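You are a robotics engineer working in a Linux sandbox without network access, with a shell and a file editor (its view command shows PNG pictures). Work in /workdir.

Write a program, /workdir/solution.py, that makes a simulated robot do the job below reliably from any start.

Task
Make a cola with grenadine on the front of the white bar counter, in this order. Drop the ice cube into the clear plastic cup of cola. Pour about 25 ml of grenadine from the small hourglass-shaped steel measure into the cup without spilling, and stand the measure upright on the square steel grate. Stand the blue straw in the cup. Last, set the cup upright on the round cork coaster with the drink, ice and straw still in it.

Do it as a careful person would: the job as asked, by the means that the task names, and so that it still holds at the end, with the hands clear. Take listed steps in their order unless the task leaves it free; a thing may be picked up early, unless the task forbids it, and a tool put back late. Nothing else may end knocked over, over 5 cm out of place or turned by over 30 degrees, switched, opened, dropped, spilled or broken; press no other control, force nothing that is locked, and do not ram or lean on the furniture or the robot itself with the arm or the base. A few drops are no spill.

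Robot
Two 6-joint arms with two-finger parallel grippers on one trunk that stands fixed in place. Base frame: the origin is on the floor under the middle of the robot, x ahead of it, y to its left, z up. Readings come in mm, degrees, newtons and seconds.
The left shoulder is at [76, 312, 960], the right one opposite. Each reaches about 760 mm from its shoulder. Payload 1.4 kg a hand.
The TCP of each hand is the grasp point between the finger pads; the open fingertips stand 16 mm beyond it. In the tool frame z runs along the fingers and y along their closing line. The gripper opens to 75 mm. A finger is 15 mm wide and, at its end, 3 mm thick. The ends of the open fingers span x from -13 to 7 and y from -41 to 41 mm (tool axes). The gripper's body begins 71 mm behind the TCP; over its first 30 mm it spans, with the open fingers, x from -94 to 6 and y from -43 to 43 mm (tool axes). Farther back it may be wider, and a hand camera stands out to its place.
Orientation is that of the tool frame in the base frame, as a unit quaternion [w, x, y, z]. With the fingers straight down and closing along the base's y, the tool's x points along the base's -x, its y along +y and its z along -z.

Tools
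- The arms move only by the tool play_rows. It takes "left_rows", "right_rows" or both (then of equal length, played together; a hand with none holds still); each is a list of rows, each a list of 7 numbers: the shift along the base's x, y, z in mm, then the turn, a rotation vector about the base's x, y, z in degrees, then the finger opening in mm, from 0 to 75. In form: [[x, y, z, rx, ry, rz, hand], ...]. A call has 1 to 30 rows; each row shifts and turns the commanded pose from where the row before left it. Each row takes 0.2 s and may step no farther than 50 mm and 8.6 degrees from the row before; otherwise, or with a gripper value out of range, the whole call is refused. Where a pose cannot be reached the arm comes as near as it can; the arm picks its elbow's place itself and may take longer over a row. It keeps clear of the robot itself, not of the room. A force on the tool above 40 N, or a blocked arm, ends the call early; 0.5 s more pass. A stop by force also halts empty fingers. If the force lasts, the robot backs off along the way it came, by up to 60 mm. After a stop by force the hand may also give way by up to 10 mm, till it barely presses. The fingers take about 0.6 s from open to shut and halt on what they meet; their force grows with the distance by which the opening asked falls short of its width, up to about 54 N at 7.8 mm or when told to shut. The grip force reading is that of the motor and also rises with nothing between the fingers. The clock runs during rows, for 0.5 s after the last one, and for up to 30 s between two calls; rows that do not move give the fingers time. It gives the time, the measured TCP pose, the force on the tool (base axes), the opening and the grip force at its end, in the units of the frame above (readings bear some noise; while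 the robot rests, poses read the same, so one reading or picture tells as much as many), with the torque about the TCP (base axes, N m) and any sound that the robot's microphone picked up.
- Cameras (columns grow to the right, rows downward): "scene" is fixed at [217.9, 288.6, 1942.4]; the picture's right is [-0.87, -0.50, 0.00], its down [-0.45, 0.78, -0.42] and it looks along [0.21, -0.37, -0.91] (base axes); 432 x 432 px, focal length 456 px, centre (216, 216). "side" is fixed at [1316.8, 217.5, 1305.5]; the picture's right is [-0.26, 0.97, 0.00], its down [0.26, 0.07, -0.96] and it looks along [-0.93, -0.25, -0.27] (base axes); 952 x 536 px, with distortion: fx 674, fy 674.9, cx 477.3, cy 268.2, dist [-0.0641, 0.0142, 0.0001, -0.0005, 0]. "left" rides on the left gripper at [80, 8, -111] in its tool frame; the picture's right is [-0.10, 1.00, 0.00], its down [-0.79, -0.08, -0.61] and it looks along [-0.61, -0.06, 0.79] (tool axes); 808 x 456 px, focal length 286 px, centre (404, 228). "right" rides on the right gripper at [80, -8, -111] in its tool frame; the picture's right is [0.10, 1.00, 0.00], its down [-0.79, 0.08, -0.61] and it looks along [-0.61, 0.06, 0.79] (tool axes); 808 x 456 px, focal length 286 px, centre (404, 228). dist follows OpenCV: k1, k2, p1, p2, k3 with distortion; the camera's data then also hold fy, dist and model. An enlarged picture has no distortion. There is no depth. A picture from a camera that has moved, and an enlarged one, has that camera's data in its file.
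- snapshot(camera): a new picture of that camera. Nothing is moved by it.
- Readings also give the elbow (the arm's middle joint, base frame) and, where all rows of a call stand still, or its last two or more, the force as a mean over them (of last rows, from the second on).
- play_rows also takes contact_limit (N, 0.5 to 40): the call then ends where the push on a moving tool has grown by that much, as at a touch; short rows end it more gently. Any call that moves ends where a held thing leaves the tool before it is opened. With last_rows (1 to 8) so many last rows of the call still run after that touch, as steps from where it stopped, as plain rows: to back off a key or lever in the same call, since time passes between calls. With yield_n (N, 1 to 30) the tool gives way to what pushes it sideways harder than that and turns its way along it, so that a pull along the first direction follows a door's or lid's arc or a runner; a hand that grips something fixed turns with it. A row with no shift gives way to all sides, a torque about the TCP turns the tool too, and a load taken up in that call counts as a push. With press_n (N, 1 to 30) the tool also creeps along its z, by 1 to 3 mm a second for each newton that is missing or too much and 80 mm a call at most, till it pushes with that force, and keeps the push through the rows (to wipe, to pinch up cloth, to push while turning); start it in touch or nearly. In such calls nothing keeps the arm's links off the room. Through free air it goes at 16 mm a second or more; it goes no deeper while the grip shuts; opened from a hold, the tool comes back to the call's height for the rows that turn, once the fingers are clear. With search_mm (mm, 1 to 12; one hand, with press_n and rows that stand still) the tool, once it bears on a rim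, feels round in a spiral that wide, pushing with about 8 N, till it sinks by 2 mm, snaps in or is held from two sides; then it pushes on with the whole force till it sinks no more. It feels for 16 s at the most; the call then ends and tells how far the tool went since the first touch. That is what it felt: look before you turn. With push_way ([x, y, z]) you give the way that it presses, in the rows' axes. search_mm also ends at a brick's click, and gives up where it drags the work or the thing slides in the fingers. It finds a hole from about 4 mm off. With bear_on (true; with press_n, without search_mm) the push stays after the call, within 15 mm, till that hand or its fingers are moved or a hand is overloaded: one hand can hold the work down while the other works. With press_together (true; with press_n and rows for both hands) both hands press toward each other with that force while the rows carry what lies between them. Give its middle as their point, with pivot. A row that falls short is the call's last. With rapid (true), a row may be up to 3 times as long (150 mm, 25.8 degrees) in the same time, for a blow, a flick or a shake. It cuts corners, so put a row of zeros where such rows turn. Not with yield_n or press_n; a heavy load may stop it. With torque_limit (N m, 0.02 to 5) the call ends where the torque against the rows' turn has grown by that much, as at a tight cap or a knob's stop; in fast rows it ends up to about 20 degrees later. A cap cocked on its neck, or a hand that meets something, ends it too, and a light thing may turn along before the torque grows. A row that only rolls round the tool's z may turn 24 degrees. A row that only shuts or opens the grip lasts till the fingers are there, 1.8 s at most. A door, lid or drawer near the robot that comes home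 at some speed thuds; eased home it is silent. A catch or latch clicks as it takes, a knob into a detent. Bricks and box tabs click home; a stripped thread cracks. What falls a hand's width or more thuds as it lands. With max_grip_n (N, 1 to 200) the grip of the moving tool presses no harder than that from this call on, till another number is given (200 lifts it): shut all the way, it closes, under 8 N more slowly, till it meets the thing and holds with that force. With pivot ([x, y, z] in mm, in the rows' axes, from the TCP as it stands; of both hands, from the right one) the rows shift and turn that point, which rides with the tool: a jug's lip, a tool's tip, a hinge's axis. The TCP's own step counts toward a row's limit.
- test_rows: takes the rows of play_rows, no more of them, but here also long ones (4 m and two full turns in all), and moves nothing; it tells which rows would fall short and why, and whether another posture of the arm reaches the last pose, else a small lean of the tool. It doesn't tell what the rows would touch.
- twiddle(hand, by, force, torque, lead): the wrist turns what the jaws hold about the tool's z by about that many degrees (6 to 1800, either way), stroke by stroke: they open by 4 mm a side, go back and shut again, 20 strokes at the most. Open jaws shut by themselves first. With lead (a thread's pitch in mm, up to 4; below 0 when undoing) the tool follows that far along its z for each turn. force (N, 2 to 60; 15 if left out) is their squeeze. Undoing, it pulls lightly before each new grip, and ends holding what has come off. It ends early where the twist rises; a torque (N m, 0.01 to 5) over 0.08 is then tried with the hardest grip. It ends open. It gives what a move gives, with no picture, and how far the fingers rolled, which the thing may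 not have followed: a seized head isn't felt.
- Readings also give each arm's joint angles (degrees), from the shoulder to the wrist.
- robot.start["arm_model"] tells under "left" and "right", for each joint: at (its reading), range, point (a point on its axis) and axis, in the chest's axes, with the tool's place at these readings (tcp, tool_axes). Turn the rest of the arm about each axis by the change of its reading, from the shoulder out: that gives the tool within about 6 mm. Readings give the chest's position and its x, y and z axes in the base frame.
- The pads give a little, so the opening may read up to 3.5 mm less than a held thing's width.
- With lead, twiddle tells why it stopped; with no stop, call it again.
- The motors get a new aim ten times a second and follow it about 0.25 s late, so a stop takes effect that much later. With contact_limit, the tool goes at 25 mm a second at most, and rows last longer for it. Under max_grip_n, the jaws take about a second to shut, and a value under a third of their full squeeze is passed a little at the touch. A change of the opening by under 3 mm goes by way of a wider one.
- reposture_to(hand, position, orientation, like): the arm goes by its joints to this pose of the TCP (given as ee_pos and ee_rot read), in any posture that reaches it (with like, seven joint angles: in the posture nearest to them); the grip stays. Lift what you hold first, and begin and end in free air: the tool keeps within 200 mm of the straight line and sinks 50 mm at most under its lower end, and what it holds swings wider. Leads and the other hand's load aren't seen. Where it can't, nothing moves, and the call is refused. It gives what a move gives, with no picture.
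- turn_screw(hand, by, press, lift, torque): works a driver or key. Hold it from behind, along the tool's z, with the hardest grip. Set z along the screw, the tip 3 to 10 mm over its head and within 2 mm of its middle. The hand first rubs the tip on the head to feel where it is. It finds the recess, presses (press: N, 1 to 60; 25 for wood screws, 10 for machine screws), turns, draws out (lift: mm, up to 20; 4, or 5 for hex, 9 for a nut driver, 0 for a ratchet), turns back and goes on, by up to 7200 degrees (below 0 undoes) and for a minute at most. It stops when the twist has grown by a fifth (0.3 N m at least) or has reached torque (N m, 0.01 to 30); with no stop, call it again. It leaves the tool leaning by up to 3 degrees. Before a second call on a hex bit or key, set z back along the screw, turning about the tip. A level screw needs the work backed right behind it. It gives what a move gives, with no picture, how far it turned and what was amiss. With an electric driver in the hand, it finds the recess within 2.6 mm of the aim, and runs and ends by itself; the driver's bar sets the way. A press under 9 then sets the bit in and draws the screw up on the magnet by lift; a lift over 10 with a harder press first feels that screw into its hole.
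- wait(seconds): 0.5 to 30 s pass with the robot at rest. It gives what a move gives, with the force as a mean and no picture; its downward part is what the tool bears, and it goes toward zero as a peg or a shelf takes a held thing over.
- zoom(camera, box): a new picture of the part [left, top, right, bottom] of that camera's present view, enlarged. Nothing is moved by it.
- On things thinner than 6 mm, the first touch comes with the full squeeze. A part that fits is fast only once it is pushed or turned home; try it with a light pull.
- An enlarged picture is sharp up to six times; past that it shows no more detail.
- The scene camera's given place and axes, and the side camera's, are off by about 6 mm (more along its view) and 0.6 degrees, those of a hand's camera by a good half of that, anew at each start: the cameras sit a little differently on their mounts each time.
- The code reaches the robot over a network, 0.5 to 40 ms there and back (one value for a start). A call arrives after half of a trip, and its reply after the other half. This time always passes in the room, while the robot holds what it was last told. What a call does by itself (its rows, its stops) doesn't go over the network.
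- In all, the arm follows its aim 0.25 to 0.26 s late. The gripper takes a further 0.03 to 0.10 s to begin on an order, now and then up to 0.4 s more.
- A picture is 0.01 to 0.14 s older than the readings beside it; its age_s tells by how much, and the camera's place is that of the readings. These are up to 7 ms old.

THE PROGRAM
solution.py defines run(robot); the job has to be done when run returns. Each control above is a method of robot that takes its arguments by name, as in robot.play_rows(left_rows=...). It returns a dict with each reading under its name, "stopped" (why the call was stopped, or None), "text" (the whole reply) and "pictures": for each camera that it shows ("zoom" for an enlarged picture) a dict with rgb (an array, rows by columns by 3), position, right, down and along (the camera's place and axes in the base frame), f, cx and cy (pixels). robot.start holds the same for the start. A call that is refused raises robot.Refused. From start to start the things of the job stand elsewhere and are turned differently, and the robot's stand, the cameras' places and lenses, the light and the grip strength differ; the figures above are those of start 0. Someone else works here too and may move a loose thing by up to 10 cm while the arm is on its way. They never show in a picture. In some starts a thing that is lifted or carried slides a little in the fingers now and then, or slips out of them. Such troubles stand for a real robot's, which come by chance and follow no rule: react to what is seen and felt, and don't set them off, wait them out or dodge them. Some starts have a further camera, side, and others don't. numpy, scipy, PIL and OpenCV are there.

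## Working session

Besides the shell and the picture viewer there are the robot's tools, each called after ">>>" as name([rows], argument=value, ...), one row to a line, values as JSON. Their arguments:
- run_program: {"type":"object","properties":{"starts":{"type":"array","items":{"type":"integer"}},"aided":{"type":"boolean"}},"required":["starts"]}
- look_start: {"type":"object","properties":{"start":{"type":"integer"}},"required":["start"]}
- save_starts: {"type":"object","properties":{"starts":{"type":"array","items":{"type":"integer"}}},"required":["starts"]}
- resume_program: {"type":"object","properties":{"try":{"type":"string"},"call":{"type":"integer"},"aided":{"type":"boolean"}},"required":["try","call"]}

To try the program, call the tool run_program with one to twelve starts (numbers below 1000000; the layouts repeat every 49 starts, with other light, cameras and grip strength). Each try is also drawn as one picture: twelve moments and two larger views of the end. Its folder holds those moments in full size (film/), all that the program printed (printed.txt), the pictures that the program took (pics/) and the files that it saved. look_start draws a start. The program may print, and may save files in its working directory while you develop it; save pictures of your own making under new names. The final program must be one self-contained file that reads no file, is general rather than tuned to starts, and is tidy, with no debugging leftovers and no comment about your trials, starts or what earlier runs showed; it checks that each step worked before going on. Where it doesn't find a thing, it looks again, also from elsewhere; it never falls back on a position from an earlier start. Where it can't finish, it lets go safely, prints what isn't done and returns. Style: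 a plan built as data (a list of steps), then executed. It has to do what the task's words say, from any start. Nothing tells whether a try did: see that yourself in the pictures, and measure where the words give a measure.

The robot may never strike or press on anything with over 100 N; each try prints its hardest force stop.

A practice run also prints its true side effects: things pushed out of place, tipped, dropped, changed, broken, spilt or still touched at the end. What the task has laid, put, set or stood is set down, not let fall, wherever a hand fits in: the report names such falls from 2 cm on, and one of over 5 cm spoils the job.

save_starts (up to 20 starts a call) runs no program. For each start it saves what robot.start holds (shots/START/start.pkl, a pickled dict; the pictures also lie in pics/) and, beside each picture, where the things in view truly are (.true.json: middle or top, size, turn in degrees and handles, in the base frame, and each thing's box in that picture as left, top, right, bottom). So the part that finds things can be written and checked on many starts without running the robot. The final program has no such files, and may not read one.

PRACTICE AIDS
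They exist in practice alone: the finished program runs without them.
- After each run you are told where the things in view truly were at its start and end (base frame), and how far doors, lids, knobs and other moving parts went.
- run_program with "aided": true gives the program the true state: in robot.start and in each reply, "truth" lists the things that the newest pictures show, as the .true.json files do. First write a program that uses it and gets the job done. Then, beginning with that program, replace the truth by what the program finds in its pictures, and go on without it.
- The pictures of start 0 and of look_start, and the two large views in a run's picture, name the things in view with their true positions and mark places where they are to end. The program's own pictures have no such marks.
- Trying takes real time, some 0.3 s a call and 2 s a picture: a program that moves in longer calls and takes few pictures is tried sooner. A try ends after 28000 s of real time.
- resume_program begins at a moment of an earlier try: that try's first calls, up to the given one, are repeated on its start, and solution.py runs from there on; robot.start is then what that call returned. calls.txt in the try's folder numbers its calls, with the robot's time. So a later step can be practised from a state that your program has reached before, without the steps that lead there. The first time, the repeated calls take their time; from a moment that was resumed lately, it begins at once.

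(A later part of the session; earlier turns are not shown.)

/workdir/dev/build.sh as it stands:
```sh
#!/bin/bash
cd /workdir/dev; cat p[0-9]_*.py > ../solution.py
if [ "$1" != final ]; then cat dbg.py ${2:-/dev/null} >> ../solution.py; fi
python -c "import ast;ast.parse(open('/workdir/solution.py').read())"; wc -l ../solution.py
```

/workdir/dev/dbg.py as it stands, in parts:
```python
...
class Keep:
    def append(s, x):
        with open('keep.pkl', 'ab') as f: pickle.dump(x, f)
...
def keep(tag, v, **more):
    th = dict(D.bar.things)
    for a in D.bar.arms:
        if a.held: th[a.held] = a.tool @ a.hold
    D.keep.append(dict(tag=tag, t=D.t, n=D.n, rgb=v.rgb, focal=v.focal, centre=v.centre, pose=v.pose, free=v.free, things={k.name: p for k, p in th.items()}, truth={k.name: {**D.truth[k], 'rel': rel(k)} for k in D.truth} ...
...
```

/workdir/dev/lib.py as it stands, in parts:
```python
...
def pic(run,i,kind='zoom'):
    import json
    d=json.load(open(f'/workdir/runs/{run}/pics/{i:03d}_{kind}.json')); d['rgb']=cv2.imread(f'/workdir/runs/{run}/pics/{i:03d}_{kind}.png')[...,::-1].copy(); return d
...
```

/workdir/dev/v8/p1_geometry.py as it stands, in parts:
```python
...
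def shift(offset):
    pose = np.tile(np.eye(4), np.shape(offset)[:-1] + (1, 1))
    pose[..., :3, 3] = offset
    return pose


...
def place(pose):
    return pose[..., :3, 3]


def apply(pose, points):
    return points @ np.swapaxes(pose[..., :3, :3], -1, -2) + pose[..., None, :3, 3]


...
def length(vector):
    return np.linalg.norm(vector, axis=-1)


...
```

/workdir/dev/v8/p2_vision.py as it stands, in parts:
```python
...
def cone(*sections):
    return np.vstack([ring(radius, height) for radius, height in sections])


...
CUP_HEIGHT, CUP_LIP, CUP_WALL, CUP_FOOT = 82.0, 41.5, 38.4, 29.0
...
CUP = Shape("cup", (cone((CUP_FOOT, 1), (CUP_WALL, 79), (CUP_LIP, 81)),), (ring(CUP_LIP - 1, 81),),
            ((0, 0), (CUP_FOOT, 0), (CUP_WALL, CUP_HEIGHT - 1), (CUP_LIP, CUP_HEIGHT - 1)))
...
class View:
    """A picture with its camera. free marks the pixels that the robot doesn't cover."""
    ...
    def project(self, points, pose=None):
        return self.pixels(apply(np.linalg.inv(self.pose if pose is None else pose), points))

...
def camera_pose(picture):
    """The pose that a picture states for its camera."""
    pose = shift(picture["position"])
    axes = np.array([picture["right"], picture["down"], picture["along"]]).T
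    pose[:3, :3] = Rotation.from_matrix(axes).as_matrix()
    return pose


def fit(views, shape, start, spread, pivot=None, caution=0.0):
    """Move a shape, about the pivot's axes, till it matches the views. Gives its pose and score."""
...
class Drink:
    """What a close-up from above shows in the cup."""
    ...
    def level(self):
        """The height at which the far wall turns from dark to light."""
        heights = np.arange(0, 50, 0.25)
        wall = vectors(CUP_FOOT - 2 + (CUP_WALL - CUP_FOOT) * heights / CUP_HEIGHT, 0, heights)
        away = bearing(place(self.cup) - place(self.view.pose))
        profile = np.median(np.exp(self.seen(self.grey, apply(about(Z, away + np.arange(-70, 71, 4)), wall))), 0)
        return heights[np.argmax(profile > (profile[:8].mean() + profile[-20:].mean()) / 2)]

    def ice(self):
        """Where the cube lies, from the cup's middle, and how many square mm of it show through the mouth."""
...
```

>>> run_program(starts=[445,356,624,627,625,621], aided=true)

```text
start 445: the program ran to its end; ended at 204 s after 116 calls; force stops 0; side effects: none; picture: runs/045_start445/film.png
truly, at the start (base frame, mm): ice cube middle [420.0, 191.0, 912.0], turned -46.0 degrees; clear plastic cup middle [496.0, 104.0, 941.0], turned 94.0 degrees; spirit measure middle [662.0, -278.0, 944.0], turned 34.0 degrees; drip tray grate middle [432.0, -411.0, 907.0], turned -113.0 degrees; paper straw middle [430.0, 270.0, 904.0], turned -90.0 degrees; cup lane top [496.0, 104.0, 904.0], turned 94.0 degrees; coaster middle [515.0, -157.0, 903.0], turned 108.0 degrees
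truly, at the end (base frame, mm): ice cube middle [490.0, 102.0, 919.0], turned -13.0 degrees; clear plastic cup middle [496.0, 104.0, 941.0], turned 94.0 degrees; spirit measure middle [434.0, -412.0, 958.0], turned 14.0 degrees; drip tray grate middle [432.0, -411.0, 907.0], turned -113.0 degrees; paper straw middle [430.0, 270.0, 904.0], turned -90.0 degrees; cup lane top [496.0, 104.0, 904.0], turned 94.0 degrees; coaster middle [515.0, -157.0, 903.0], turned 108.0 degrees
[135] SLID measure est-true [ 0.8  2.5 23. ] tilt 2/2 39.8
[145] brought measure est-true [ 2.9 -1.4  1.7] tilt 0/0
[155] pour measure est-true [ 3.5  0.3 -0.5] tilt 68/67 39.9
The drink has risen by about 25 ml.
[194] brought measure est-true [ 1.3 -0.6  3.6] tilt 0/0
The drink stands on the coaster.
[204] calls 116 real 468 cpu 32 MB 300

start 356: the program ran to its end; ended at 192 s after 113 calls; force stops 0; side effects: none; picture: runs/045_start356/film.png
truly, at the start (base frame, mm): ice cube middle [659.0, 107.0, 913.0], turned -80.0 degrees; clear plastic cup middle [557.0, -67.0, 941.0], turned -21.0 degrees; spirit measure middle [652.0, -285.0, 944.0], turned -153.0 degrees; drip tray grate middle [508.0, -414.0, 907.0], turned 28.0 degrees; paper straw middle [430.0, 170.0, 904.0], turned -90.0 degrees; cup lane top [557.0, -67.0, 904.0], turned -21.0 degrees; coaster middle [416.0, -171.0, 903.0], turned -135.0 degrees
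truly, at the end (base frame, mm): ice cube middle [564.0, -70.0, 920.0], turned -128.0 degrees; clear plastic cup middle [557.0, -67.0, 941.0], turned -21.0 degrees; spirit measure middle [509.0, -415.0, 958.0], turned -162.0 degrees; drip tray grate middle [508.0, -414.0, 907.0], turned 28.0 degrees; paper straw middle [430.0, 170.0, 904.0], turned -90.0 degrees; cup lane top [557.0, -67.0, 904.0], turned -21.0 degrees; coaster middle [416.0, -171.0, 903.0], turned -135.0 degrees
[134] SLID measure est-true [ 0.  -2.2 21.7] tilt 2/2 41.1
[142] brought measure est-true [-0.3 -2.9 -0.1] tilt 1/3
[153] pour measure est-true [ 0.7 -5.1  2.9] tilt 67/70 41.2
The drink has risen by about 25 ml.
[179] brought measure est-true [-0.7  0.8  0.4] tilt 1/4
The drink stands on the coaster.
[192] calls 113 real 441 cpu 30 MB 300

start 624: the program ran to its end; ended at 199 s after 118 calls; force stops 0; side effects: none; picture: runs/045_start624/film.png
truly, at the start (base frame, mm): ice cube middle [707.0, 256.0, 912.0], turned -80.0 degrees; clear plastic cup middle [523.0, 33.0, 941.0], turned 26.0 degrees; spirit measure middle [712.0, -160.0, 944.0], turned 173.0 degrees; drip tray grate middle [691.0, -358.0, 907.0], turned -59.0 degrees; paper straw middle [530.0, 270.0, 904.0], turned -90.0 degrees; cup lane top [523.0, 33.0, 904.0], turned 26.0 degrees; coaster middle [493.0, -205.0, 903.0], turned 83.0 degrees
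truly, at the end (base frame, mm): ice cube middle [517.0, 35.0, 920.0], turned -127.0 degrees; clear plastic cup middle [523.0, 33.0, 941.0], turned 26.0 degrees; spirit measure middle [693.0, -359.0, 958.0], turned 163.0 degrees; drip tray grate middle [691.0, -358.0, 907.0], turned -59.0 degrees; paper straw middle [530.0, 270.0, 904.0], turned -90.0 degrees; cup lane top [523.0, 33.0, 904.0], turned 26.0 degrees; coaster middle [493.0, -205.0, 903.0], turned 83.0 degrees
[133] SLID measure est-true [-2.2 -0.9 21.2] tilt 2/2 41.6
[141] brought measure est-true [-3.1 -3.   0.1] tilt 0/2
[151] pour measure est-true [-1.2 -4.8  1. ] tilt 67/68 41.4
The drink has risen by about 23 ml.
[185] brought measure est-true [-3.7 -0.1 -0.2] tilt 0/2
The drink stands on the coaster.
[199] calls 118 real 430 cpu 27 MB 301

start 627: the program ran to its end; ended at 350 s after 220 calls; force stops 0; side effects: none; picture: runs/045_start627/film.png
truly, at the start (base frame, mm): ice cube middle [756.0, -11.0, 912.0], turned -158.0 degrees; clear plastic cup middle [553.0, 7.0, 941.0], turned 46.0 degrees; spirit measure middle [643.0, -158.0, 944.0], turned -3.0 degrees; drip tray grate middle [661.0, -502.0, 907.0], turned 73.0 degrees; paper straw middle [580.0, 220.0, 904.0], turned -90.0 degrees; cup lane top [553.0, 7.0, 904.0], turned 46.0 degrees; coaster middle [543.0, -242.0, 903.0], turned 102.0 degrees
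truly, at the end (base frame, mm): ice cube middle [546.0, 5.0, 919.0], turned -125.0 degrees; clear plastic cup middle [552.0, 8.0, 941.0], turned 45.0 degrees; spirit measure middle [663.0, -501.0, 958.0], turned -34.0 degrees; drip tray grate middle [661.0, -502.0, 907.0], turned 73.0 degrees; paper straw middle [580.0, 220.0, 904.0], turned -90.0 degrees; cup lane top [552.0, 8.0, 904.0], turned 45.0 degrees; coaster middle [543.0, -242.0, 903.0], turned 102.0 degrees
[113] drawn (array([0., 0., 0.]), {'name': 'ice cube', 'centre': [756.0, -11.0, 912.0], 'size': [26.0, 26.0, 24.0], 'yaw': -159.0, 'tilt': 0, 'foot_top_z': [900.0, 924.0]}) ice cube est-true [4.3 0.2 0. ] tilt 0/0
[147] drawn (array([-4.,  0.,  0.]), {'name': 'ice cube', 'centre': [752.0, -11.0, 912.0], 'size': [26.0, 26.0, 24.0], 'yaw': -158.0, 'tilt': 0, 'foot_top_z': [900.0, 924.0]}) ice cube est-true [5.9 0.2 0. ] tilt 0/0
[182] drawn (array([-3.,  4.,  0.]), {'name': 'ice cube', 'centre': [749.0, -7.0, 912.0], 'size': [26.0, 26.0, 24.0], 'yaw': -158.0, 'tilt': 0, 'foot_top_z': [900.0, 924.0]}) ice cube est-true [6.8 1.  0. ] tilt 0/0
[217] drawn (array([-70.,  91.,   0.]), {'name': 'ice cube', 'centre': [679.0, 84.0, 912.0], 'size': [26.0, 26.0, 24.0], 'yaw': -161.0, 'tilt': 0, 'foot_top_z': [900.0, 924.0]}) ice cube est-true [7.1 1.8 0. ] tilt 0/0
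[279] SLID measure est-true [ 8.4 -0.4 22.3] tilt 2/2 41.6
[287] brought measure est-true [ 6.6 -0.2 -0.5] tilt 0/1
[298] pour measure est-true [5.6 2.1 1.8] tilt 67/68 41.6
The drink has risen by about 26 ml.
[336] brought measure est-true [ 7.8 -4.4 -0.6] tilt 0/2
The drink stands on the coaster.
[350] calls 220 real 725 cpu 62 MB 432

start 625: the program ran to its end; ended at 202 s after 125 calls; force stops 0; side effects: none; picture: runs/045_start625/film.png
truly, at the start (base frame, mm): ice cube middle [626.0, -54.0, 912.0], turned 96.0 degrees; clear plastic cup middle [499.0, -132.0, 941.0], turned 178.0 degrees; spirit measure middle [596.0, -363.0, 944.0], turned -65.0 degrees; drip tray grate middle [447.0, -488.0, 907.0], turned 168.0 degrees; paper straw middle [380.0, 120.0, 904.0], turned -90.0 degrees; cup lane top [499.0, -132.0, 904.0], turned 178.0 degrees; coaster middle [346.0, -192.0, 903.0], turned 165.0 degrees
truly, at the end (base frame, mm): ice cube middle [499.0, -125.0, 918.0], turned 117.0 degrees; clear plastic cup middle [499.0, -132.0, 941.0], turned 177.0 degrees; spirit measure middle [449.0, -489.0, 958.0], turned -86.0 degrees; drip tray grate middle [447.0, -488.0, 907.0], turned 168.0 degrees; paper straw middle [380.0, 120.0, 904.0], turned -90.0 degrees; cup lane top [499.0, -132.0, 904.0], turned 177.0 degrees; coaster middle [346.0, -192.0, 903.0], turned 165.0 degrees
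[142] SLID measure est-true [-1.3  0.8 22.4] tilt 1/2 42.1
[155] brought measure est-true [2.3 3.  1. ] tilt 0/5
[165] pour measure est-true [ 1.5  0.3 -1.2] tilt 67/64 42.1
The drink has risen by about 23 ml.
[191] brought measure est-true [ 1.9 -0.4  0.7] tilt 0/1
The drink stands on the coaster.
[202] calls 125 real 471 cpu 28 MB 301

start 621: the program ran to its end; ended at 346 s after 209 calls; force stops 0; side effects: none; picture: runs/045_start621/film.png
truly, at the start (base frame, mm): ice cube middle [753.0, 192.0, 912.0], turned -150.0 degrees; clear plastic cup middle [554.0, 241.0, 941.0], turned -89.0 degrees; spirit measure middle [620.0, 68.0, 944.0], turned 79.0 degrees; drip tray grate middle [815.0, -140.0, 907.0], turned 74.0 degrees; paper straw middle [580.0, 420.0, 904.0], turned -90.0 degrees; cup lane top [554.0, 241.0, 904.0], turned -89.0 degrees; coaster middle [531.0, -32.0, 903.0], turned 98.0 degrees
truly, at the end (base frame, mm): ice cube middle [551.0, 239.0, 919.0], turned 173.0 degrees; clear plastic cup middle [554.0, 241.0, 941.0], turned -89.0 degrees; spirit measure middle [771.0, -171.0, 958.0], turned 49.0 degrees; drip tray grate middle [815.0, -140.0, 907.0], turned 74.0 degrees; paper straw middle [580.0, 420.0, 904.0], turned -90.0 degrees; cup lane top [554.0, 241.0, 904.0], turned -89.0 degrees; coaster middle [531.0, -32.0, 903.0], turned 98.0 degrees
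[115] drawn (array([-68.,  -4.,   0.]), {'name': 'ice cube', 'centre': [685.0, 188.0, 912.0], 'size': [26.0, 26.0, 24.0], 'yaw': -149.0, 'tilt': 0, 'foot_top_z': [900.0, 924.0]}) ice cube est-true [2.  1.7 0. ] tilt 0/0
[141] drawn (array([-63., -28.,   0.]), {'name': 'ice cube', 'centre': [622.0, 160.0, 912.0], 'size': [26.0, 26.0, 24.0], 'yaw': -149.0, 'tilt': 0, 'foot_top_z': [900.0, 924.0]}) ice cube est-true [ 1.9  0.8 -0. ] tilt 0/0
[168] drawn (array([-34.,  -7.,   0.]), {'name': 'ice cube', 'centre': [588.0, 153.0, 912.0], 'size': [26.0, 26.0, 24.0], 'yaw': -151.0, 'tilt': 0, 'foot_top_z': [900.0, 924.0]}) ice cube est-true [1.3 0.9 0. ] tilt 0/0
[234] SLID measure est-true [ 4.9 -0.5 21.6] tilt 1/2 41.1
[250] brought measure est-true [ 5.6 -1.9  0.9] tilt 1/1
[260] pour measure est-true [ 4.8 -0.3 -2.3] tilt 67/67 40.8
The drink has risen by about 24 ml.
[329] brought measure est-true [ 6.1 -0.6 -0.6] tilt 5/0
The drink stands on the coaster.
[346] calls 209 real 762 cpu 67 MB 428
```

```bash
cd /workdir/runs; grep -E "draw|settle|cal |fit .*ice" 045_start627/log.txt | head -42 | cut -c1-190; ls 045_start627 | grep side_draw | tr '\n' ' '
```

```text
[78] cal left [-0.2 -0.5 -0.1  3.1 -0.4  2.1] [ 1.2  0.6 -0.4  1.1 -2.2 -1.1] chi [1.5 0.8 1.2 1.  1.1]
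[78] cal right [ 0.2  0.3 -0.   2.   0.6  0.3] [-2.1  2.3  4.   2.  -4.2 -0.8] chi [1.1 1.6 2.5 2.  2.3]
[78] draw left 0
[90] fit scene 0.72 [-0.2 -0.2  0.   0.   0.   1.5] ice cube est-true [ 3.9 -0.3  0. ] tilt 0/0 pic [3]
[90] fit hand 0.62 [1.7 1.1 0.  0.  0.  0.2] ice cube est-true [5.6 0.8 0. ] tilt 0/0 pic [4]
[96] settle [ 0.1  0.4 -6.4] -> [-0.1 -0.3  0.6] 4
[102] draw tool [670.2  80.2 915.4] ice [742.4 -10.6 912. ]
[104] draw tool [669.6  80.1 946.3] ice [742.4 -10.6 912. ]
[113] fit scene 0.87 [0.1 0.2 0.  0.  0.  1.7] ice cube est-true [4.3 0.2 0. ] tilt 0/0 pic [8]
[113] fit scene 0.41 [0.5 0.2 0.  0.  0.  2.3] ice cube est-true [-288.2   32.3    0. ] tilt 0/0 pic [9]
[113] fit scene 0.44 [-0.8  0.9 -0.   0.   0.   0.2] ice cube est-true [ 43.6 168.9  -0. ] tilt 0/0 pic [10]
[113] fit scene 0.49 [-0.5 -0.4  0.   0.   0.   0.1] ice cube est-true [  85. -488.    0.] tilt 0/0 pic [11]
[113] drawn (array([0., 0., 0.]), {'name': 'ice cube', 'centre': [756.0, -11.0, 912.0], 'size': [26.0, 26.0, 24.0], 'yaw': -159.0, 'tilt': 0, 'foot_top_z': [900.0, 924.0]}) ice cube est-true
[113] draw right 0
[127] fit scene 0.04 [ 12.1  -8.5   0.    0.    0.  -15.8] ice cube est-true [17.8 -7.9  0. ] tilt 0/0 pic [12]
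[127] fit hand 0.54 [0.1 0.2 0.  0.  0.  1.4] ice cube est-true [5.8 0.9 0. ] tilt 0/0 pic [13]
[133] settle [ 1.  -0.6 -3. ] -> [ 0.4 -3.1 -7.1] 4
[136] draw tool [732.2 -22.2 931.2] ice [738.4 -10.6 912. ]
[138] draw tool [728.5 -25.  960. ] ice [738.4 -10.6 912. ]
[147] fit scene 0.87 [-0.2  0.2  0.   0.   0.   0.1] ice cube est-true [5.9 0.2 0. ] tilt 0/0 pic [17]
[147] fit scene 0.39 [0.1 0.2 0.  0.  0.  0.7] ice cube est-true [-283.6   32.6    0. ] tilt 0/0 pic [18]
[147] fit scene 0.50 [-0.1 -2.4  0.   0.   0.   7.4] ice cube est-true [  91.4 -489.     0. ] tilt 0/0 pic [19]
[147] fit scene 0.45 [ 0.3 -0.2  0.   0.   0.  10.9] ice cube est-true [ 50.1 168.6   0. ] tilt 0/0 pic [20]
[147] fit scene 0.39 [-0.2 -1.5  0.   0.   0.  -5.9] ice cube est-true [  69.2 -161.     0. ] tilt 0/0 pic [21]
[147] drawn (array([-4.,  0.,  0.]), {'name': 'ice cube', 'centre': [752.0, -11.0, 912.0], 'size': [26.0, 26.0, 24.0], 'yaw': -158.0, 'tilt': 0, 'foot_top_z': [900.0, 924.0]}) ice cube est-t
[147] draw left 0
[162] fit scene 0.67 [ 0.1 -0.5  0.   0.   0.   0.6] ice cube est-true [7.2 0.1 0. ] tilt 0/0 pic [22]
[162] fit hand 0.64 [ 1.   2.7  0.   0.   0.  -1. ] ice cube est-true [8.2 2.8 0. ] tilt 0/0 pic [23]
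[165] settle [-0.  -0.4 -1.8] -> [-0.  -0.4 -1.8] 0
[170] draw tool [670.   80.9 917.3] ice [735.4  -6.6 912. ]
[173] draw tool [670.   80.9 946.7] ice [735.4  -6.6 912. ]
[182] fit scene 0.49 [-0.2 -2.3  0.   0.   0.   6.5] ice cube est-true [  95.6 -492.9    0. ] tilt 0/0 pic [27]
[182] fit scene 0.40 [ 0.5  0.3 -0.   0.   0.   2.5] ice cube est-true [-279.5   28.9   -0. ] tilt 0/0 pic [28]
[182] fit scene 0.44 [ 0.7  0.1 -0.   0.   0.  -7. ] ice cube est-true [ 54.7 165.4  -0. ] tilt 0/0 pic [29]
[182] fit scene 0.86 [-0.1  0.1  0.   0.   0.   1. ] ice cube est-true [6.8 1.  0. ] tilt 0/0 pic [30]
[182] fit scene 0.39 [ 0.6 -1.2  0.   0.   0.  -1. ] ice cube est-true [  74.3 -164.4    0. ] tilt 0/0 pic [31]
[182] fit scene 0.26 [-0.1  0.5  0.   0.   0.   2.8] ice cube est-true [-273.3 -188.9    0. ] tilt 0/0 pic [32]
[182] drawn (array([-3.,  4.,  0.]), {'name': 'ice cube', 'centre': [749.0, -7.0, 912.0], 'size': [26.0, 26.0, 24.0], 'yaw': -158.0, 'tilt': 0, 'foot_top_z': [900.0, 924.0]}) ice cube est-tr
[182] draw left 0
[197] fit scene 0.59 [-0.4 -0.8  0.   0.   0.  -4.4] ice cube est-true [6.9 0.5 0. ] tilt 0/0 pic [33]
[197] fit hand 0.58 [ 0.7 -0.2  0.   0.   0.   6.4] ice cube est-true [7.7 0.3 0. ] tilt 0/0 pic [34]
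[200] settle [0.1 0.5 0.8] -> [0.1 0.5 0.8] 0
d005_side_draw.jpg d006_side_draw.jpg d014_side_draw.jpg d015_side_draw.jpg d024_side_draw.jpg d025_side_draw.jpg d035_side_draw.jpg d036_side_draw.jpg 
```

```bash
cd /workdir/dev; ./build.sh final; awk 'length>120' ../solution.py; mkdir -p v9; cp p[0-9]_*.py v9/; cp ../solution.py final_c.py
diff final_b.py final_c.py
```

```text
1752 ../solution.py
895c895,897
<         path = self.route(goal, things, leeway)
---
>         """A drink goes steadily, and high enough to clear things even if it slides down in the fingers."""
>         drink = self.held in (MEASURE, CUP)
>         path = self.route(goal, things, leeway + 14 * drink)
898c900
<         self.follow(path, STEADY if self.held in (MEASURE, CUP) else QUICK)
---
>         self.follow(path, STEADY if drink else QUICK)
1202a1205
>     lift: float = 30        # how far it is raised before it is carried off
1229c1232
<     return Grasp(MEASURE, tools, costs, OPEN, FULL_SQUEEZE, (25, 48), (3, 1, 3, 7, 7, 0))
---
>     return Grasp(MEASURE, tools, costs, OPEN, FULL_SQUEEZE, (25, 48), (3, 1, 3, 7, 7, 0), lift=55)
1348c1351
<                         self.without(MEASURE), MEASURE, hold)
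---
>                         self.without(MEASURE), MEASURE, hold, rises=(20,))
1508c1511
<         arm.follow(raised(arm.joints, np.array([15, 30])), GENTLE)
---
>         arm.follow(raised(arm.joints, np.linspace(15, grasp.lift, 3)), GENTLE)
1615,1616c1618,1620
<         arm.settle(way.joints[0])
<         arm.follow(way.joints[1:], (7, 2.4))
---
>         arm.follow(way.joints[1:2], GENTLE)
>         arm.settle(way.joints[1])
>         arm.follow(way.joints[2:], (7, 2.4))
1721c1725
< ATTEMPTS = 4
---
> ATTEMPTS = 6
```

>>> run_program(starts=[634,635,636,637,638,639,640,641,642,643])

```text
start 634: the program ran to its end; ended at 387 s after 214 calls; force stops 0; side effects: none; picture: runs/046_start634/film.png
truly, at the start (base frame, mm): ice cube middle [720.0, 53.0, 912.0], turned 13.0 degrees; clear plastic cup middle [563.0, 64.0, 941.0], turned -27.0 degrees; spirit measure middle [720.0, -104.0, 944.0], turned -140.0 degrees; drip tray grate middle [700.0, -319.0, 907.0], turned 155.0 degrees; paper straw middle [580.0, 320.0, 904.0], turned -90.0 degrees; cup lane top [563.0, 64.0, 904.0], turned -27.0 degrees; coaster middle [548.0, -100.0, 903.0], turned -144.0 degrees
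truly, at the end (base frame, mm): ice cube middle [538.0, -96.0, 926.0], turned 76.0 degrees; clear plastic cup middle [547.0, -99.0, 947.0], turned -34.0 degrees; spirit measure middle [704.0, -319.0, 958.0], turned -160.0 degrees; drip tray grate middle [700.0, -319.0, 907.0], turned 155.0 degrees; paper straw middle [533.0, -116.0, 973.0], turned 137.0 degrees; cup lane top [547.0, -99.0, 910.0], turned -34.0 degrees; coaster middle [550.0, -102.0, 903.0], turned -144.0 degrees
The drink has risen by about 25 ml.
The drink stands on the coaster.

start 635: the program ran to its end; ended at 307 s after 192 calls; force stops 0; side effects: none; picture: runs/046_start635/film.png
truly, at the start (base frame, mm): ice cube middle [483.0, 118.0, 912.0], turned -49.0 degrees; clear plastic cup middle [485.0, -58.0, 941.0], turned -81.0 degrees; spirit measure middle [457.0, -358.0, 944.0], turned 65.0 degrees; drip tray grate middle [587.0, -474.0, 907.0], turned 110.0 degrees; paper straw middle [430.0, 170.0, 904.0], turned -90.0 degrees; cup lane top [485.0, -58.0, 904.0], turned -81.0 degrees; coaster middle [580.0, -190.0, 903.0], turned -39.0 degrees
truly, at the end (base frame, mm): ice cube middle [569.0, -190.0, 926.0], turned -98.0 degrees; clear plastic cup middle [578.0, -190.0, 947.0], turned -102.0 degrees; spirit measure middle [586.0, -471.0, 958.0], turned 55.0 degrees; drip tray grate middle [587.0, -474.0, 907.0], turned 110.0 degrees; paper straw middle [571.0, -211.0, 973.0], turned 5.0 degrees; cup lane top [578.0, -190.0, 910.0], turned -102.0 degrees; coaster middle [581.0, -190.0, 903.0], turned -39.0 degrees
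The drink has risen by about 25 ml.
Trying to stand the straw in the cup: the straw is not where it was.
The drink stands on the coaster.

start 636: the program ran to its end; ended at 335 s after 187 calls; force stops 0; side effects: none; picture: runs/046_start636/film.png
truly, at the start (base frame, mm): ice cube middle [631.0, 59.0, 912.0], turned -90.0 degrees; clear plastic cup middle [553.0, 32.0, 941.0], turned 0.0 degrees; spirit measure middle [708.0, -196.0, 944.0], turned -19.0 degrees; drip tray grate middle [614.0, -375.0, 907.0], turned 69.0 degrees; paper straw middle [580.0, 320.0, 904.0], turned -90.0 degrees; cup lane top [553.0, 32.0, 904.0], turned 0.0 degrees; coaster middle [574.0, -133.0, 903.0], turned -110.0 degrees
truly, at the end (base frame, mm): ice cube middle [568.0, -128.0, 926.0], turned 10.0 degrees; clear plastic cup middle [573.0, -135.0, 947.0], turned -26.0 degrees; spirit measure middle [617.0, -376.0, 958.0], turned -43.0 degrees; drip tray grate middle [614.0, -375.0, 907.0], turned 69.0 degrees; paper straw middle [550.0, -129.0, 974.0], turned 172.0 degrees; cup lane top [573.0, -135.0, 910.0], turned -26.0 degrees; coaster middle [577.0, -132.0, 903.0], turned -110.0 degrees
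The drink has risen by about 24 ml.
The drink stands on the coaster.

start 637: the program ran to its end; ended at 287 s after 170 calls; force stops 0; side effects: none; picture: runs/046_start637/film.png
truly, at the start (base frame, mm): ice cube middle [529.0, 188.0, 912.0], turned 29.0 degrees; clear plastic cup middle [457.0, 13.0, 941.0], turned 21.0 degrees; spirit measure middle [645.0, -232.0, 944.0], turned -151.0 degrees; drip tray grate middle [459.0, -427.0, 907.0], turned -10.0 degrees; paper straw middle [430.0, 270.0, 904.0], turned -90.0 degrees; cup lane top [457.0, 13.0, 904.0], turned 21.0 degrees; coaster middle [419.0, -133.0, 903.0], turned -37.0 degrees
truly, at the end (base frame, mm): ice cube middle [412.0, -129.0, 926.0], turned -31.0 degrees; clear plastic cup middle [419.0, -134.0, 947.0], turned 0.0 degrees; spirit measure middle [460.0, -427.0, 958.0], turned -179.0 degrees; drip tray grate middle [459.0, -427.0, 907.0], turned -10.0 degrees; paper straw middle [435.0, -117.0, 973.0], turned 174.0 degrees; cup lane top [419.0, -134.0, 910.0], turned 0.0 degrees; coaster middle [422.0, -133.0, 903.0], turned -37.0 degrees
The drink has risen by about 25 ml.
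The drink stands on the coaster.

start 638: the program ran to its end; ended at 314 s after 183 calls; force stops 0; side effects: none; picture: runs/046_start638/film.png
truly, at the start (base frame, mm): ice cube middle [661.0, 227.0, 912.0], turned -36.0 degrees; clear plastic cup middle [653.0, 101.0, 941.0], turned -35.0 degrees; spirit measure middle [657.0, -92.0, 944.0], turned -30.0 degrees; drip tray grate middle [523.0, -269.0, 907.0], turned -94.0 degrees; paper straw middle [530.0, 370.0, 904.0], turned -90.0 degrees; cup lane top [653.0, 101.0, 904.0], turned -35.0 degrees; coaster middle [519.0, -1.0, 903.0], turned 91.0 degrees
truly, at the end (base frame, mm): ice cube middle [516.0, -12.0, 926.0], turned -31.0 degrees; clear plastic cup middle [520.0, -2.0, 947.0], turned -53.0 degrees; spirit measure middle [509.0, -250.0, 958.0], turned -50.0 degrees; drip tray grate middle [523.0, -269.0, 907.0], turned -94.0 degrees; paper straw middle [526.0, -23.0, 973.0], turned -133.0 degrees; cup lane top [520.0, -2.0, 910.0], turned -53.0 degrees; coaster middle [523.0, -3.0, 903.0], turned 91.0 degrees
The drink has risen by about 24 ml.
The drink stands on the coaster.

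start 639: the program ran to its end; ended at 292 s after 174 calls; force stops 0; side effects: none; picture: runs/046_start639/film.png
truly, at the start (base frame, mm): ice cube middle [583.0, 139.0, 912.0], turned 63.0 degrees; clear plastic cup middle [491.0, 23.0, 941.0], turned 160.0 degrees; spirit measure middle [649.0, -133.0, 944.0], turned 23.0 degrees; drip tray grate middle [495.0, -335.0, 907.0], turned 5.0 degrees; paper straw middle [430.0, 320.0, 904.0], turned -90.0 degrees; cup lane top [491.0, 23.0, 904.0], turned 160.0 degrees; coaster middle [426.0, -124.0, 903.0], turned -159.0 degrees
truly, at the end (base frame, mm): ice cube middle [422.0, -129.0, 925.0], turned 56.0 degrees; clear plastic cup middle [424.0, -122.0, 947.0], turned 155.0 degrees; spirit measure middle [491.0, -333.0, 958.0], turned 2.0 degrees; drip tray grate middle [495.0, -335.0, 907.0], turned 5.0 degrees; paper straw middle [446.0, -132.0, 974.0], turned -148.0 degrees; cup lane top [424.0, -122.0, 910.0], turned 155.0 degrees; coaster middle [428.0, -127.0, 903.0], turned -159.0 degrees
The drink has risen by about 24 ml.
The drink stands on the coaster.

start 640: the program ran to its end; ended at 290 s after 177 calls; force stops 0; side effects: none; picture: runs/046_start640/film.png
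truly, at the start (base frame, mm): ice cube middle [516.0, 387.0, 912.0], turned -45.0 degrees; clear plastic cup middle [618.0, 204.0, 941.0], turned -146.0 degrees; spirit measure middle [577.0, 7.0, 944.0], turned 159.0 degrees; drip tray grate middle [576.0, -188.0, 907.0], turned 120.0 degrees; paper straw middle [430.0, 470.0, 904.0], turned -90.0 degrees; cup lane top [618.0, 204.0, 904.0], turned -146.0 degrees; coaster middle [435.0, 34.0, 903.0], turned 109.0 degrees
truly, at the end (base frame, mm): ice cube middle [533.0, 356.0, 912.0], turned -58.0 degrees; clear plastic cup middle [435.0, 33.0, 947.0], turned 166.0 degrees; spirit measure middle [566.0, -173.0, 958.0], turned 159.0 degrees; drip tray grate middle [576.0, -188.0, 907.0], turned 120.0 degrees; paper straw middle [460.0, 38.0, 974.0], turned 139.0 degrees; cup lane top [435.0, 33.0, 910.0], turned 166.0 degrees; coaster middle [436.0, 32.0, 903.0], turned 109.0 degrees
Trying to drop the ice cube into the cup: the left arm was stopped (stopped in row 9 (left hand): the held thing left the tool; the commanded pose is now the measured one).
The drink has risen by about 21 ml.
The drink stands on the coaster.

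start 641: the program ran to its end; ended at 288 s after 167 calls; force stops 0; side effects: none; picture: runs/046_start641/film.png
truly, at the start (base frame, mm): ice cube middle [420.0, 191.0, 912.0], turned -46.0 degrees; clear plastic cup middle [496.0, 104.0, 941.0], turned 94.0 degrees; spirit measure middle [662.0, -278.0, 944.0], turned 34.0 degrees; drip tray grate middle [432.0, -410.0, 907.0], turned -113.0 degrees; paper straw middle [430.0, 270.0, 904.0], turned -90.0 degrees; cup lane top [496.0, 104.0, 904.0], turned 94.0 degrees; coaster middle [515.0, -157.0, 903.0], turned 108.0 degrees
truly, at the end (base frame, mm): ice cube middle [520.0, -153.0, 926.0], turned 3.0 degrees; clear plastic cup middle [515.0, -159.0, 947.0], turned 81.0 degrees; spirit measure middle [431.0, -410.0, 958.0], turned 14.0 degrees; drip tray grate middle [432.0, -410.0, 907.0], turned -113.0 degrees; paper straw middle [539.0, -164.0, 974.0], turned 110.0 degrees; cup lane top [515.0, -159.0, 910.0], turned 81.0 degrees; coaster middle [519.0, -157.0, 903.0], turned 108.0 degrees
The drink has risen by about 23 ml.
The drink stands on the coaster.

start 642: the program ran to its end; ended at 322 s after 199 calls; force stops 0; side effects: none; picture: runs/046_start642/film.png
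truly, at the start (base frame, mm): ice cube middle [519.0, 112.0, 912.0], turned 51.0 degrees; clear plastic cup middle [493.0, -27.0, 941.0], turned -39.0 degrees; spirit measure middle [575.0, -220.0, 944.0], turned -51.0 degrees; drip tray grate middle [468.0, -367.0, 907.0], turned -161.0 degrees; paper straw middle [430.0, 270.0, 904.0], turned -90.0 degrees; cup lane top [493.0, -27.0, 904.0], turned -39.0 degrees; coaster middle [422.0, -182.0, 903.0], turned -64.0 degrees
truly, at the end (base frame, mm): ice cube middle [429.0, -185.0, 926.0], turned 47.0 degrees; clear plastic cup middle [421.0, -184.0, 947.0], turned -71.0 degrees; spirit measure middle [468.0, -367.0, 958.0], turned -72.0 degrees; drip tray grate middle [468.0, -367.0, 907.0], turned -161.0 degrees; paper straw middle [432.0, -161.0, 974.0], turned -28.0 degrees; cup lane top [421.0, -184.0, 910.0], turned -71.0 degrees; coaster middle [424.0, -181.0, 903.0], turned -63.0 degrees
Trying to drop the ice cube into the cup: the ice cube is not where it was.
The drink has risen by about 26 ml.
The drink stands on the coaster.

start 643: the program ran to its end; ended at 289 s after 169 calls; force stops 0; side effects: none; picture: runs/046_start643/film.png
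truly, at the start (base frame, mm): ice cube middle [544.0, 238.0, 912.0], turned 142.0 degrees; clear plastic cup middle [463.0, 99.0, 941.0], turned -150.0 degrees; spirit measure middle [576.0, -64.0, 944.0], turned 108.0 degrees; drip tray grate middle [554.0, -295.0, 907.0], turned 103.0 degrees; paper straw middle [430.0, 270.0, 904.0], turned -90.0 degrees; cup lane top [463.0, 99.0, 904.0], turned -150.0 degrees; coaster middle [452.0, -140.0, 903.0], turned 2.0 degrees
truly, at the end (base frame, mm): ice cube middle [458.0, -134.0, 926.0], turned 135.0 degrees; clear plastic cup middle [453.0, -141.0, 947.0], turned -166.0 degrees; spirit measure middle [553.0, -296.0, 958.0], turned 88.0 degrees; drip tray grate middle [554.0, -295.0, 907.0], turned 103.0 degrees; paper straw middle [471.0, -155.0, 973.0], turned -51.0 degrees; cup lane top [453.0, -141.0, 910.0], turned -166.0 degrees; coaster middle [454.0, -143.0, 903.0], turned 2.0 degrees
The drink has risen by about 25 ml.
The drink stands on the coaster.
```

```bash
cd /workdir/runs/046_start640; sed -n 40,90p calls.txt | tr '\n' ';'; echo; python - <<'E'
import json,glob,os
for f in sorted(glob.glob('pics/*_zoom.json'))[18:50]:
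    d=json.load(open(f)); print(os.path.basename(f)[:3], [round(x) for x in d['position']], round(d['f']), round(d['cx']), round(d['cy']))
E
```

```text
40 80.5 s play_rows;41 84.6 s play_rows;42 84.6 s zoom;43 85.0 s zoom;44 85.1 s zoom;45 85.2 s zoom;46 85.3 s zoom;47 85.4 s zoom;48 85.5 s zoom;49 89.7 s play_rows;50 89.7 s zoom;51 90.9 s zoom;52 92.6 s play_rows;53 92.6 s zoom;54 93.8 s zoom;55 96.1 s play_rows;56 99.4 s play_rows;57 101.5 s play_rows;58 103.8 s play_rows;59 104.5 s reposture_to;60 106.6 s play_rows;61 110.9 s play_rows;62 110.9 s zoom;63 110.9 s zoom;64 110.9 s zoom;65 110.9 s zoom;66 110.9 s zoom;67 110.9 s zoom;68 110.9 s zoom;69 110.9 s zoom;70 111.0 s zoom;71 112.9 s zoom;72 113.1 s zoom;73 113.2 s zoom;74 113.3 s zoom;75 113.4 s zoom;76 113.5 s zoom;77 120.9 s play_rows;78 120.9 s zoom;79 121.9 s zoom;80 123.6 s play_rows;81 123.6 s zoom;82 124.8 s zoom;83 127.1 s play_rows;84 128.6 s play_rows;85 131.3 s play_rows;86 131.3 s zoom;87 137.3 s play_rows;88 137.3 s zoom;89 138.1 s zoom;90 140.7 s play_rows;
041 [265, -58, 1122] 286 404 228
043 [270, 22, 1137] 286 404 228
046 [583, -295, 1125] 286 404 228
048 [407, -153, 1166] 286 404 228
052 [135, 107, 1912] 1999 576 497
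053 [135, 107, 1912] 2416 174 114
054 [135, 107, 1912] 2416 630 498
055 [135, 107, 1912] 2416 156 462
056 [135, 107, 1912] 1850 -138 409
057 [135, 107, 1912] 2174 1085 -5
058 [135, 107, 1912] 2416 1002 192
061 [393, 291, 1045] 286 404 228
062 [135, 107, 1912] 2416 1002 192
065 [404, 295, 1008] 286 404 228
066 [135, 107, 1912] 2416 1002 192
077 [135, 107, 1912] 1208 648 648
078 [135, 107, 1912] 1208 216 648
079 [135, 107, 1912] 1208 -216 648
080 [135, 107, 1912] 1208 648 216
081 [135, 107, 1912] 1208 216 216
082 [135, 107, 1912] 1208 -216 216
083 [135, 107, 1912] 1208 648 -216
084 [135, 107, 1912] 1208 216 -216
085 [135, 107, 1912] 1208 -216 -216
086 [135, 107, 1912] 1999 576 497
087 [135, 107, 1912] 2416 174 120
088 [135, 107, 1912] 2416 630 498
089 [135, 107, 1912] 2416 156 462
090 [135, 107, 1912] 1850 -138 409
091 [135, 107, 1912] 2174 1085 -5
094 [455, 128, 972] 286 404 228
095 [135, 107, 1912] 2416 156 462
```

```bash
cd /workdir/dev; rm -f /workdir/a.png; cat > t68.py <<'E'
from lib import *
run='046_start640'
ims=[]
for i in (52,86):
    p=pic(run,i); v=View(p,camera_pose(p))
    best=max((fit([v],CUP,shift((618+dx,204+dy,900)),(8,8,0,0,0,0)) for dx in(-15,0,15) for dy in (-15,0,15)),key=lambda r:r[1])
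    d=Drink(v,best[0]); print(i,place(best[0]),best[1],'level',d.level(),'ice',d.ice())
    ims.append(cv2.resize(p['rgb'],None,fx=1.4,fy=1.4,interpolation=cv2.INTER_CUBIC))
cv2.imwrite('/workdir/a.png',np.hstack(ims)[...,::-1])
E
python t68.py
```

```text
52 [616.81 214.89 900.  ] 0.6271498221846239 level 14.0 ice (array([-4., 12.]), np.float32(131.42838))
86 [616.85 214.9  900.  ] 0.6295247794893319 level 13.75 ice (array([-4., 12.]), np.float32(132.37848))
```

View /workdir/a.png

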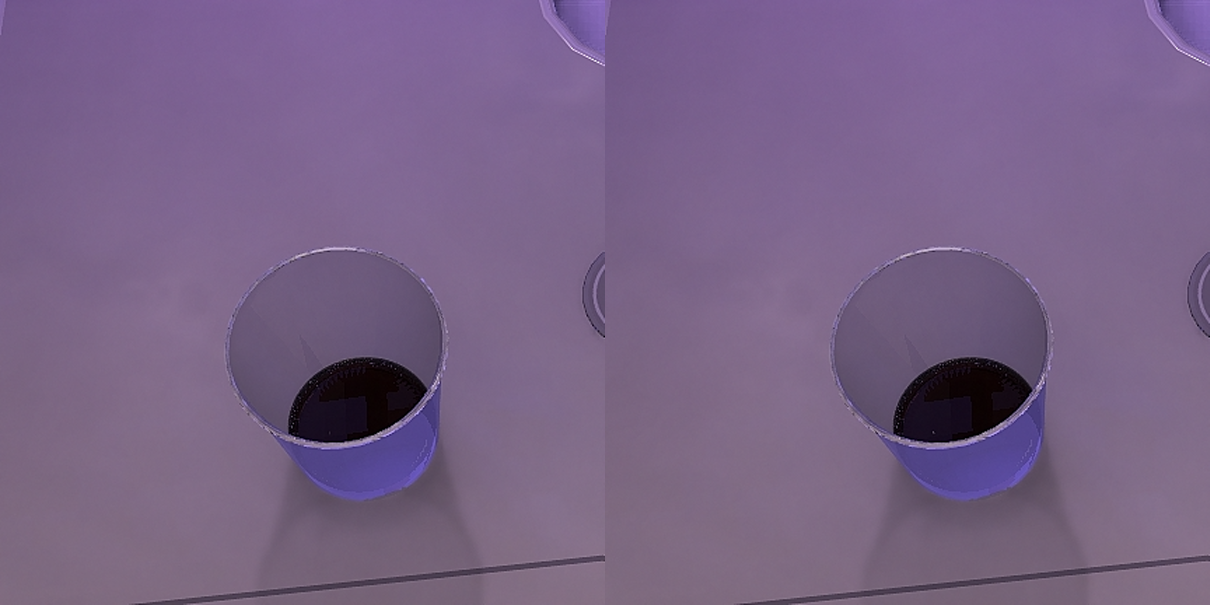

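```bash
cd /workdir/dev; cat lib.py | head -26; cat > t69.py <<'E'
from lib import *
import glob,pickle,re,sys
out=[]
for f in sorted(glob.glob('/workdir/runs/*/keep.pkl')):
    run=f.split('/')[-2]
    if int(run[:3])<14: continue
    with open(f,'rb') as h:
        while True:
            try: k=pickle.load(h)
            except Exception: break
            if k['tag']!='scene' or 'cup' not in k['things'] or 'cup' not in k['truth'] or 'ice cube' not in k['truth']: continue
            v=View(dict(rgb=k['rgb'],f=k['focal'],cx=k['centre'][0]+.5,cy=k['centre'][1]+.5),k['pose']); v.free=k['free']
            cup=k['things']['cup']
            px=v.project(apply(cup,cone((CUP_LIP,0),(75,135))))
            if not(px.min()>0 and px.max()<432 and v.free.min()>0): continue
            c=(px.min(0)+px.max(0))/2
            if length(c-216)>12: continue
            tr=k['truth']; inn=length(np.subtract(tr['ice cube']['centre'],tr['cup']['centre'])[:2])<30
            out.append(dict(run=run,t=k['t'],rgb=k['rgb'],f=k['focal'],centre=k['centre'],pose=k['pose'],cup=cup,inn=inn,off=np.subtract(tr['ice cube']['centre'],tr['cup']['centre']),things=list(k['things'])))
pickle.dump(out,open('cups.pkl','wb')); print(len(out),sum(o['inn'] for o in out),len({o['run'] for o in out}))
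E
python t69.py
```

```text
import glob,pickle,time,sys
for _f in sorted(glob.glob('/workdir/dev/p[0-9]_*.py')): exec(compile(open(_f).read(),_f,'exec'))
np.set_printoptions(precision=2,suppress=True,linewidth=200)
NAMES={ICE:'ice cube',CUP:'clear plastic cup',MEASURE:'spirit measure',GRATE:'drip tray grate',STRAW:'paper straw',COASTER:'coaster'}
def mosaics():
    for d,rgb,f,c,M,th in pickle.load(open('/workdir/dev/mos.pkl','rb')):
        yield d,View(dict(rgb=rgb,f=f,cx=c[0]+.5,cy=c[1]+.5),M),th
def draw(v,shape,pose,im=None,col=(0,255,0)):
    im=v.rgb.copy() if im is None else im
    for u in np.nan_to_num(v.project(apply(pose,shape.outline(v,pose)[0]))): cv2.circle(im,(int(round(u[0])),int(round(u[1]))),0,col,-1)
    return im
def sheet(ims,cols,f='/workdir/dev/a.png'):
    ims=list(ims); h=max(i.shape[0] for i in ims); w=max(i.shape[1] for i in ims)
    ims=[np.pad(i,((0,h-i.shape[0]),(0,w-i.shape[1]),(0,0))) for i in ims]; ims+=[ims[0]*0]*(-len(ims)%cols)
    cv2.imwrite(f,np.vstack([np.hstack(ims[i:i+cols]) for i in range(0,len(ims),cols)])[...,::-1])
def kept(path):
    f=open(path,'rb'); out=[]
    while f.peek(1):
        x=pickle.load(f); out+=x if isinstance(x,list) else [x]
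    return out
def mosaics2():
    for d,rgb,f,c,M,th in pickle.load(open('/workdir/dev/mos2.pkl','rb')):
        yield d,View(dict(rgb=rgb,f=f,cx=c[0]+.5,cy=c[1]+.5),M),th
def true_things(th):
    return {s: shift((*th[n]['centre'][:2],COUNTER))@about(Z,th[n]['yaw']) for s,n in NAMES.items()}
def pic(run,i,kind='zoom'):Traceback (most recent call last):
  File "/workdir/dev/t69.py", line 11, in <module>
    if k['tag']!='scene' or 'cup' not in k['things'] or 'cup' not in k['truth'] or 'ice cube' not in k['truth']: continue
       ~^^^^^^^
TypeError: list indices must be integers or slices, not str
```

```bash
cd /workdir/dev; sed -i "s/            if k\['tag'\]!='scene'/            if not isinstance(k,dict) or k['tag']!='scene'/" t69.py; python t69.py; cat > t70.py <<'E'
from lib import *
import collections
C=pickle.load(open('cups.pkl','rb'))
by=collections.defaultdict(list)
for o in C:
    v=View(dict(rgb=o['rgb'],f=o['f'],cx=o['centre'][0]+.5,cy=o['centre'][1]+.5),o['pose'])
    cup=fit([v],CUP,o['cup'],(3,3,0,0,0,0))[0]
    d=Drink(v,cup); o['cupfit']=d.cup; o['level']=d.level(); o['area']=d.ice()[1]; by[o['run']].append(o)
pickle.dump(C,open('cups.pkl','wb'))
rows=[]
for run,L in by.items():
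    b=[o for o in L if not o['inn']]; a=[o for o in L if o['inn']]
    if b and a and a[0]['t']>b[0]['t']: rows.append((run,b[0]['level'],a[0]['level']-b[0]['level'],b[0]['area'],a[0]['area'],*a[0]['off']))
print(len(rows))
R=np.array([r[1:] for r in rows])
print('before level',np.sort(R[:,0])); print('rise',np.sort(R[:,1])); print('area before',np.sort(R[:,2]).round()); print('area after',np.sort(R[:,3]).round())
for r in rows:
    if r[2]<3.5 or r[4]-r[3]<120: print(r[0],np.array(r[1:]))
E
python t70.py
```

```text
523 354 90
67
before level [12.25 12.25 12.5  12.5  12.5  12.5  12.75 12.75 12.75 12.75 12.75 12.75 12.75 12.75 12.75 12.75 12.75 13.   13.   13.25 13.25 13.25 13.25 13.25 13.25 13.25 13.5  13.5  13.5  13.5  13.75 13.75 13.75
 13.75 13.75 13.75 13.75 13.75 14.   14.   14.   14.   14.   14.   14.   14.   14.   14.25 14.25 14.25 14.25 14.25 14.25 14.25 14.25 14.5  14.5  14.5  14.75 14.75 15.25 15.25 15.5  15.5  15.75 16.
 17.75]
rise [3.   3.5  3.75 3.75 3.75 3.75 4.   4.   4.   4.   4.25 4.25 4.25 4.25 4.25 4.25 4.25 4.25 4.25 4.5  4.5  4.5  4.5  4.5  4.5  4.5  4.5  4.5  4.5  4.5  4.5  4.5  4.5  4.75 4.75 4.75 4.75 4.75 4.75
 4.75 4.75 4.75 4.75 5.   5.   5.   5.   5.   5.   5.   5.   5.25 5.25 5.25 5.25 5.25 5.25 5.25 5.5  5.5  5.5  5.5  5.5  5.75 5.75 6.   6.  ]
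area before [-568. -568. -567. -567. -562. -560. -559. -557. -553. -551. -548. -523. -523. -521. -515. -513. -512. -510. -433. -429. -419. -402. -401. -400. -396. -382. -379. -371. -370. -370. -358. -345. -341.
 -325. -322. -315. -306. -293. -291. -275. -262. -244. -236. -228. -224. -212. -211. -198. -196. -190. -180. -178. -176. -175. -169. -169. -164. -156. -152. -150. -143. -105. -103.  -97.  -95.  -72.
  -42.]
area after [480. 499. 503. 512. 518. 527. 530. 544. 560. 561. 572. 578. 581. 585. 585. 586. 586. 587. 588. 590. 591. 591. 592. 593. 594. 594. 597. 597. 597. 598. 599. 601. 601. 601. 602. 602. 602. 603. 603.
 603. 603. 604. 604. 605. 605. 605. 605. 605. 606. 606. 606. 606. 607. 607. 607. 608. 608. 608. 608. 608. 609. 609. 609. 609. 609. 609. 609.]
027_start444 [  13.25    3.   -156.4   605.56   -4.      7.    -25.  ]
```

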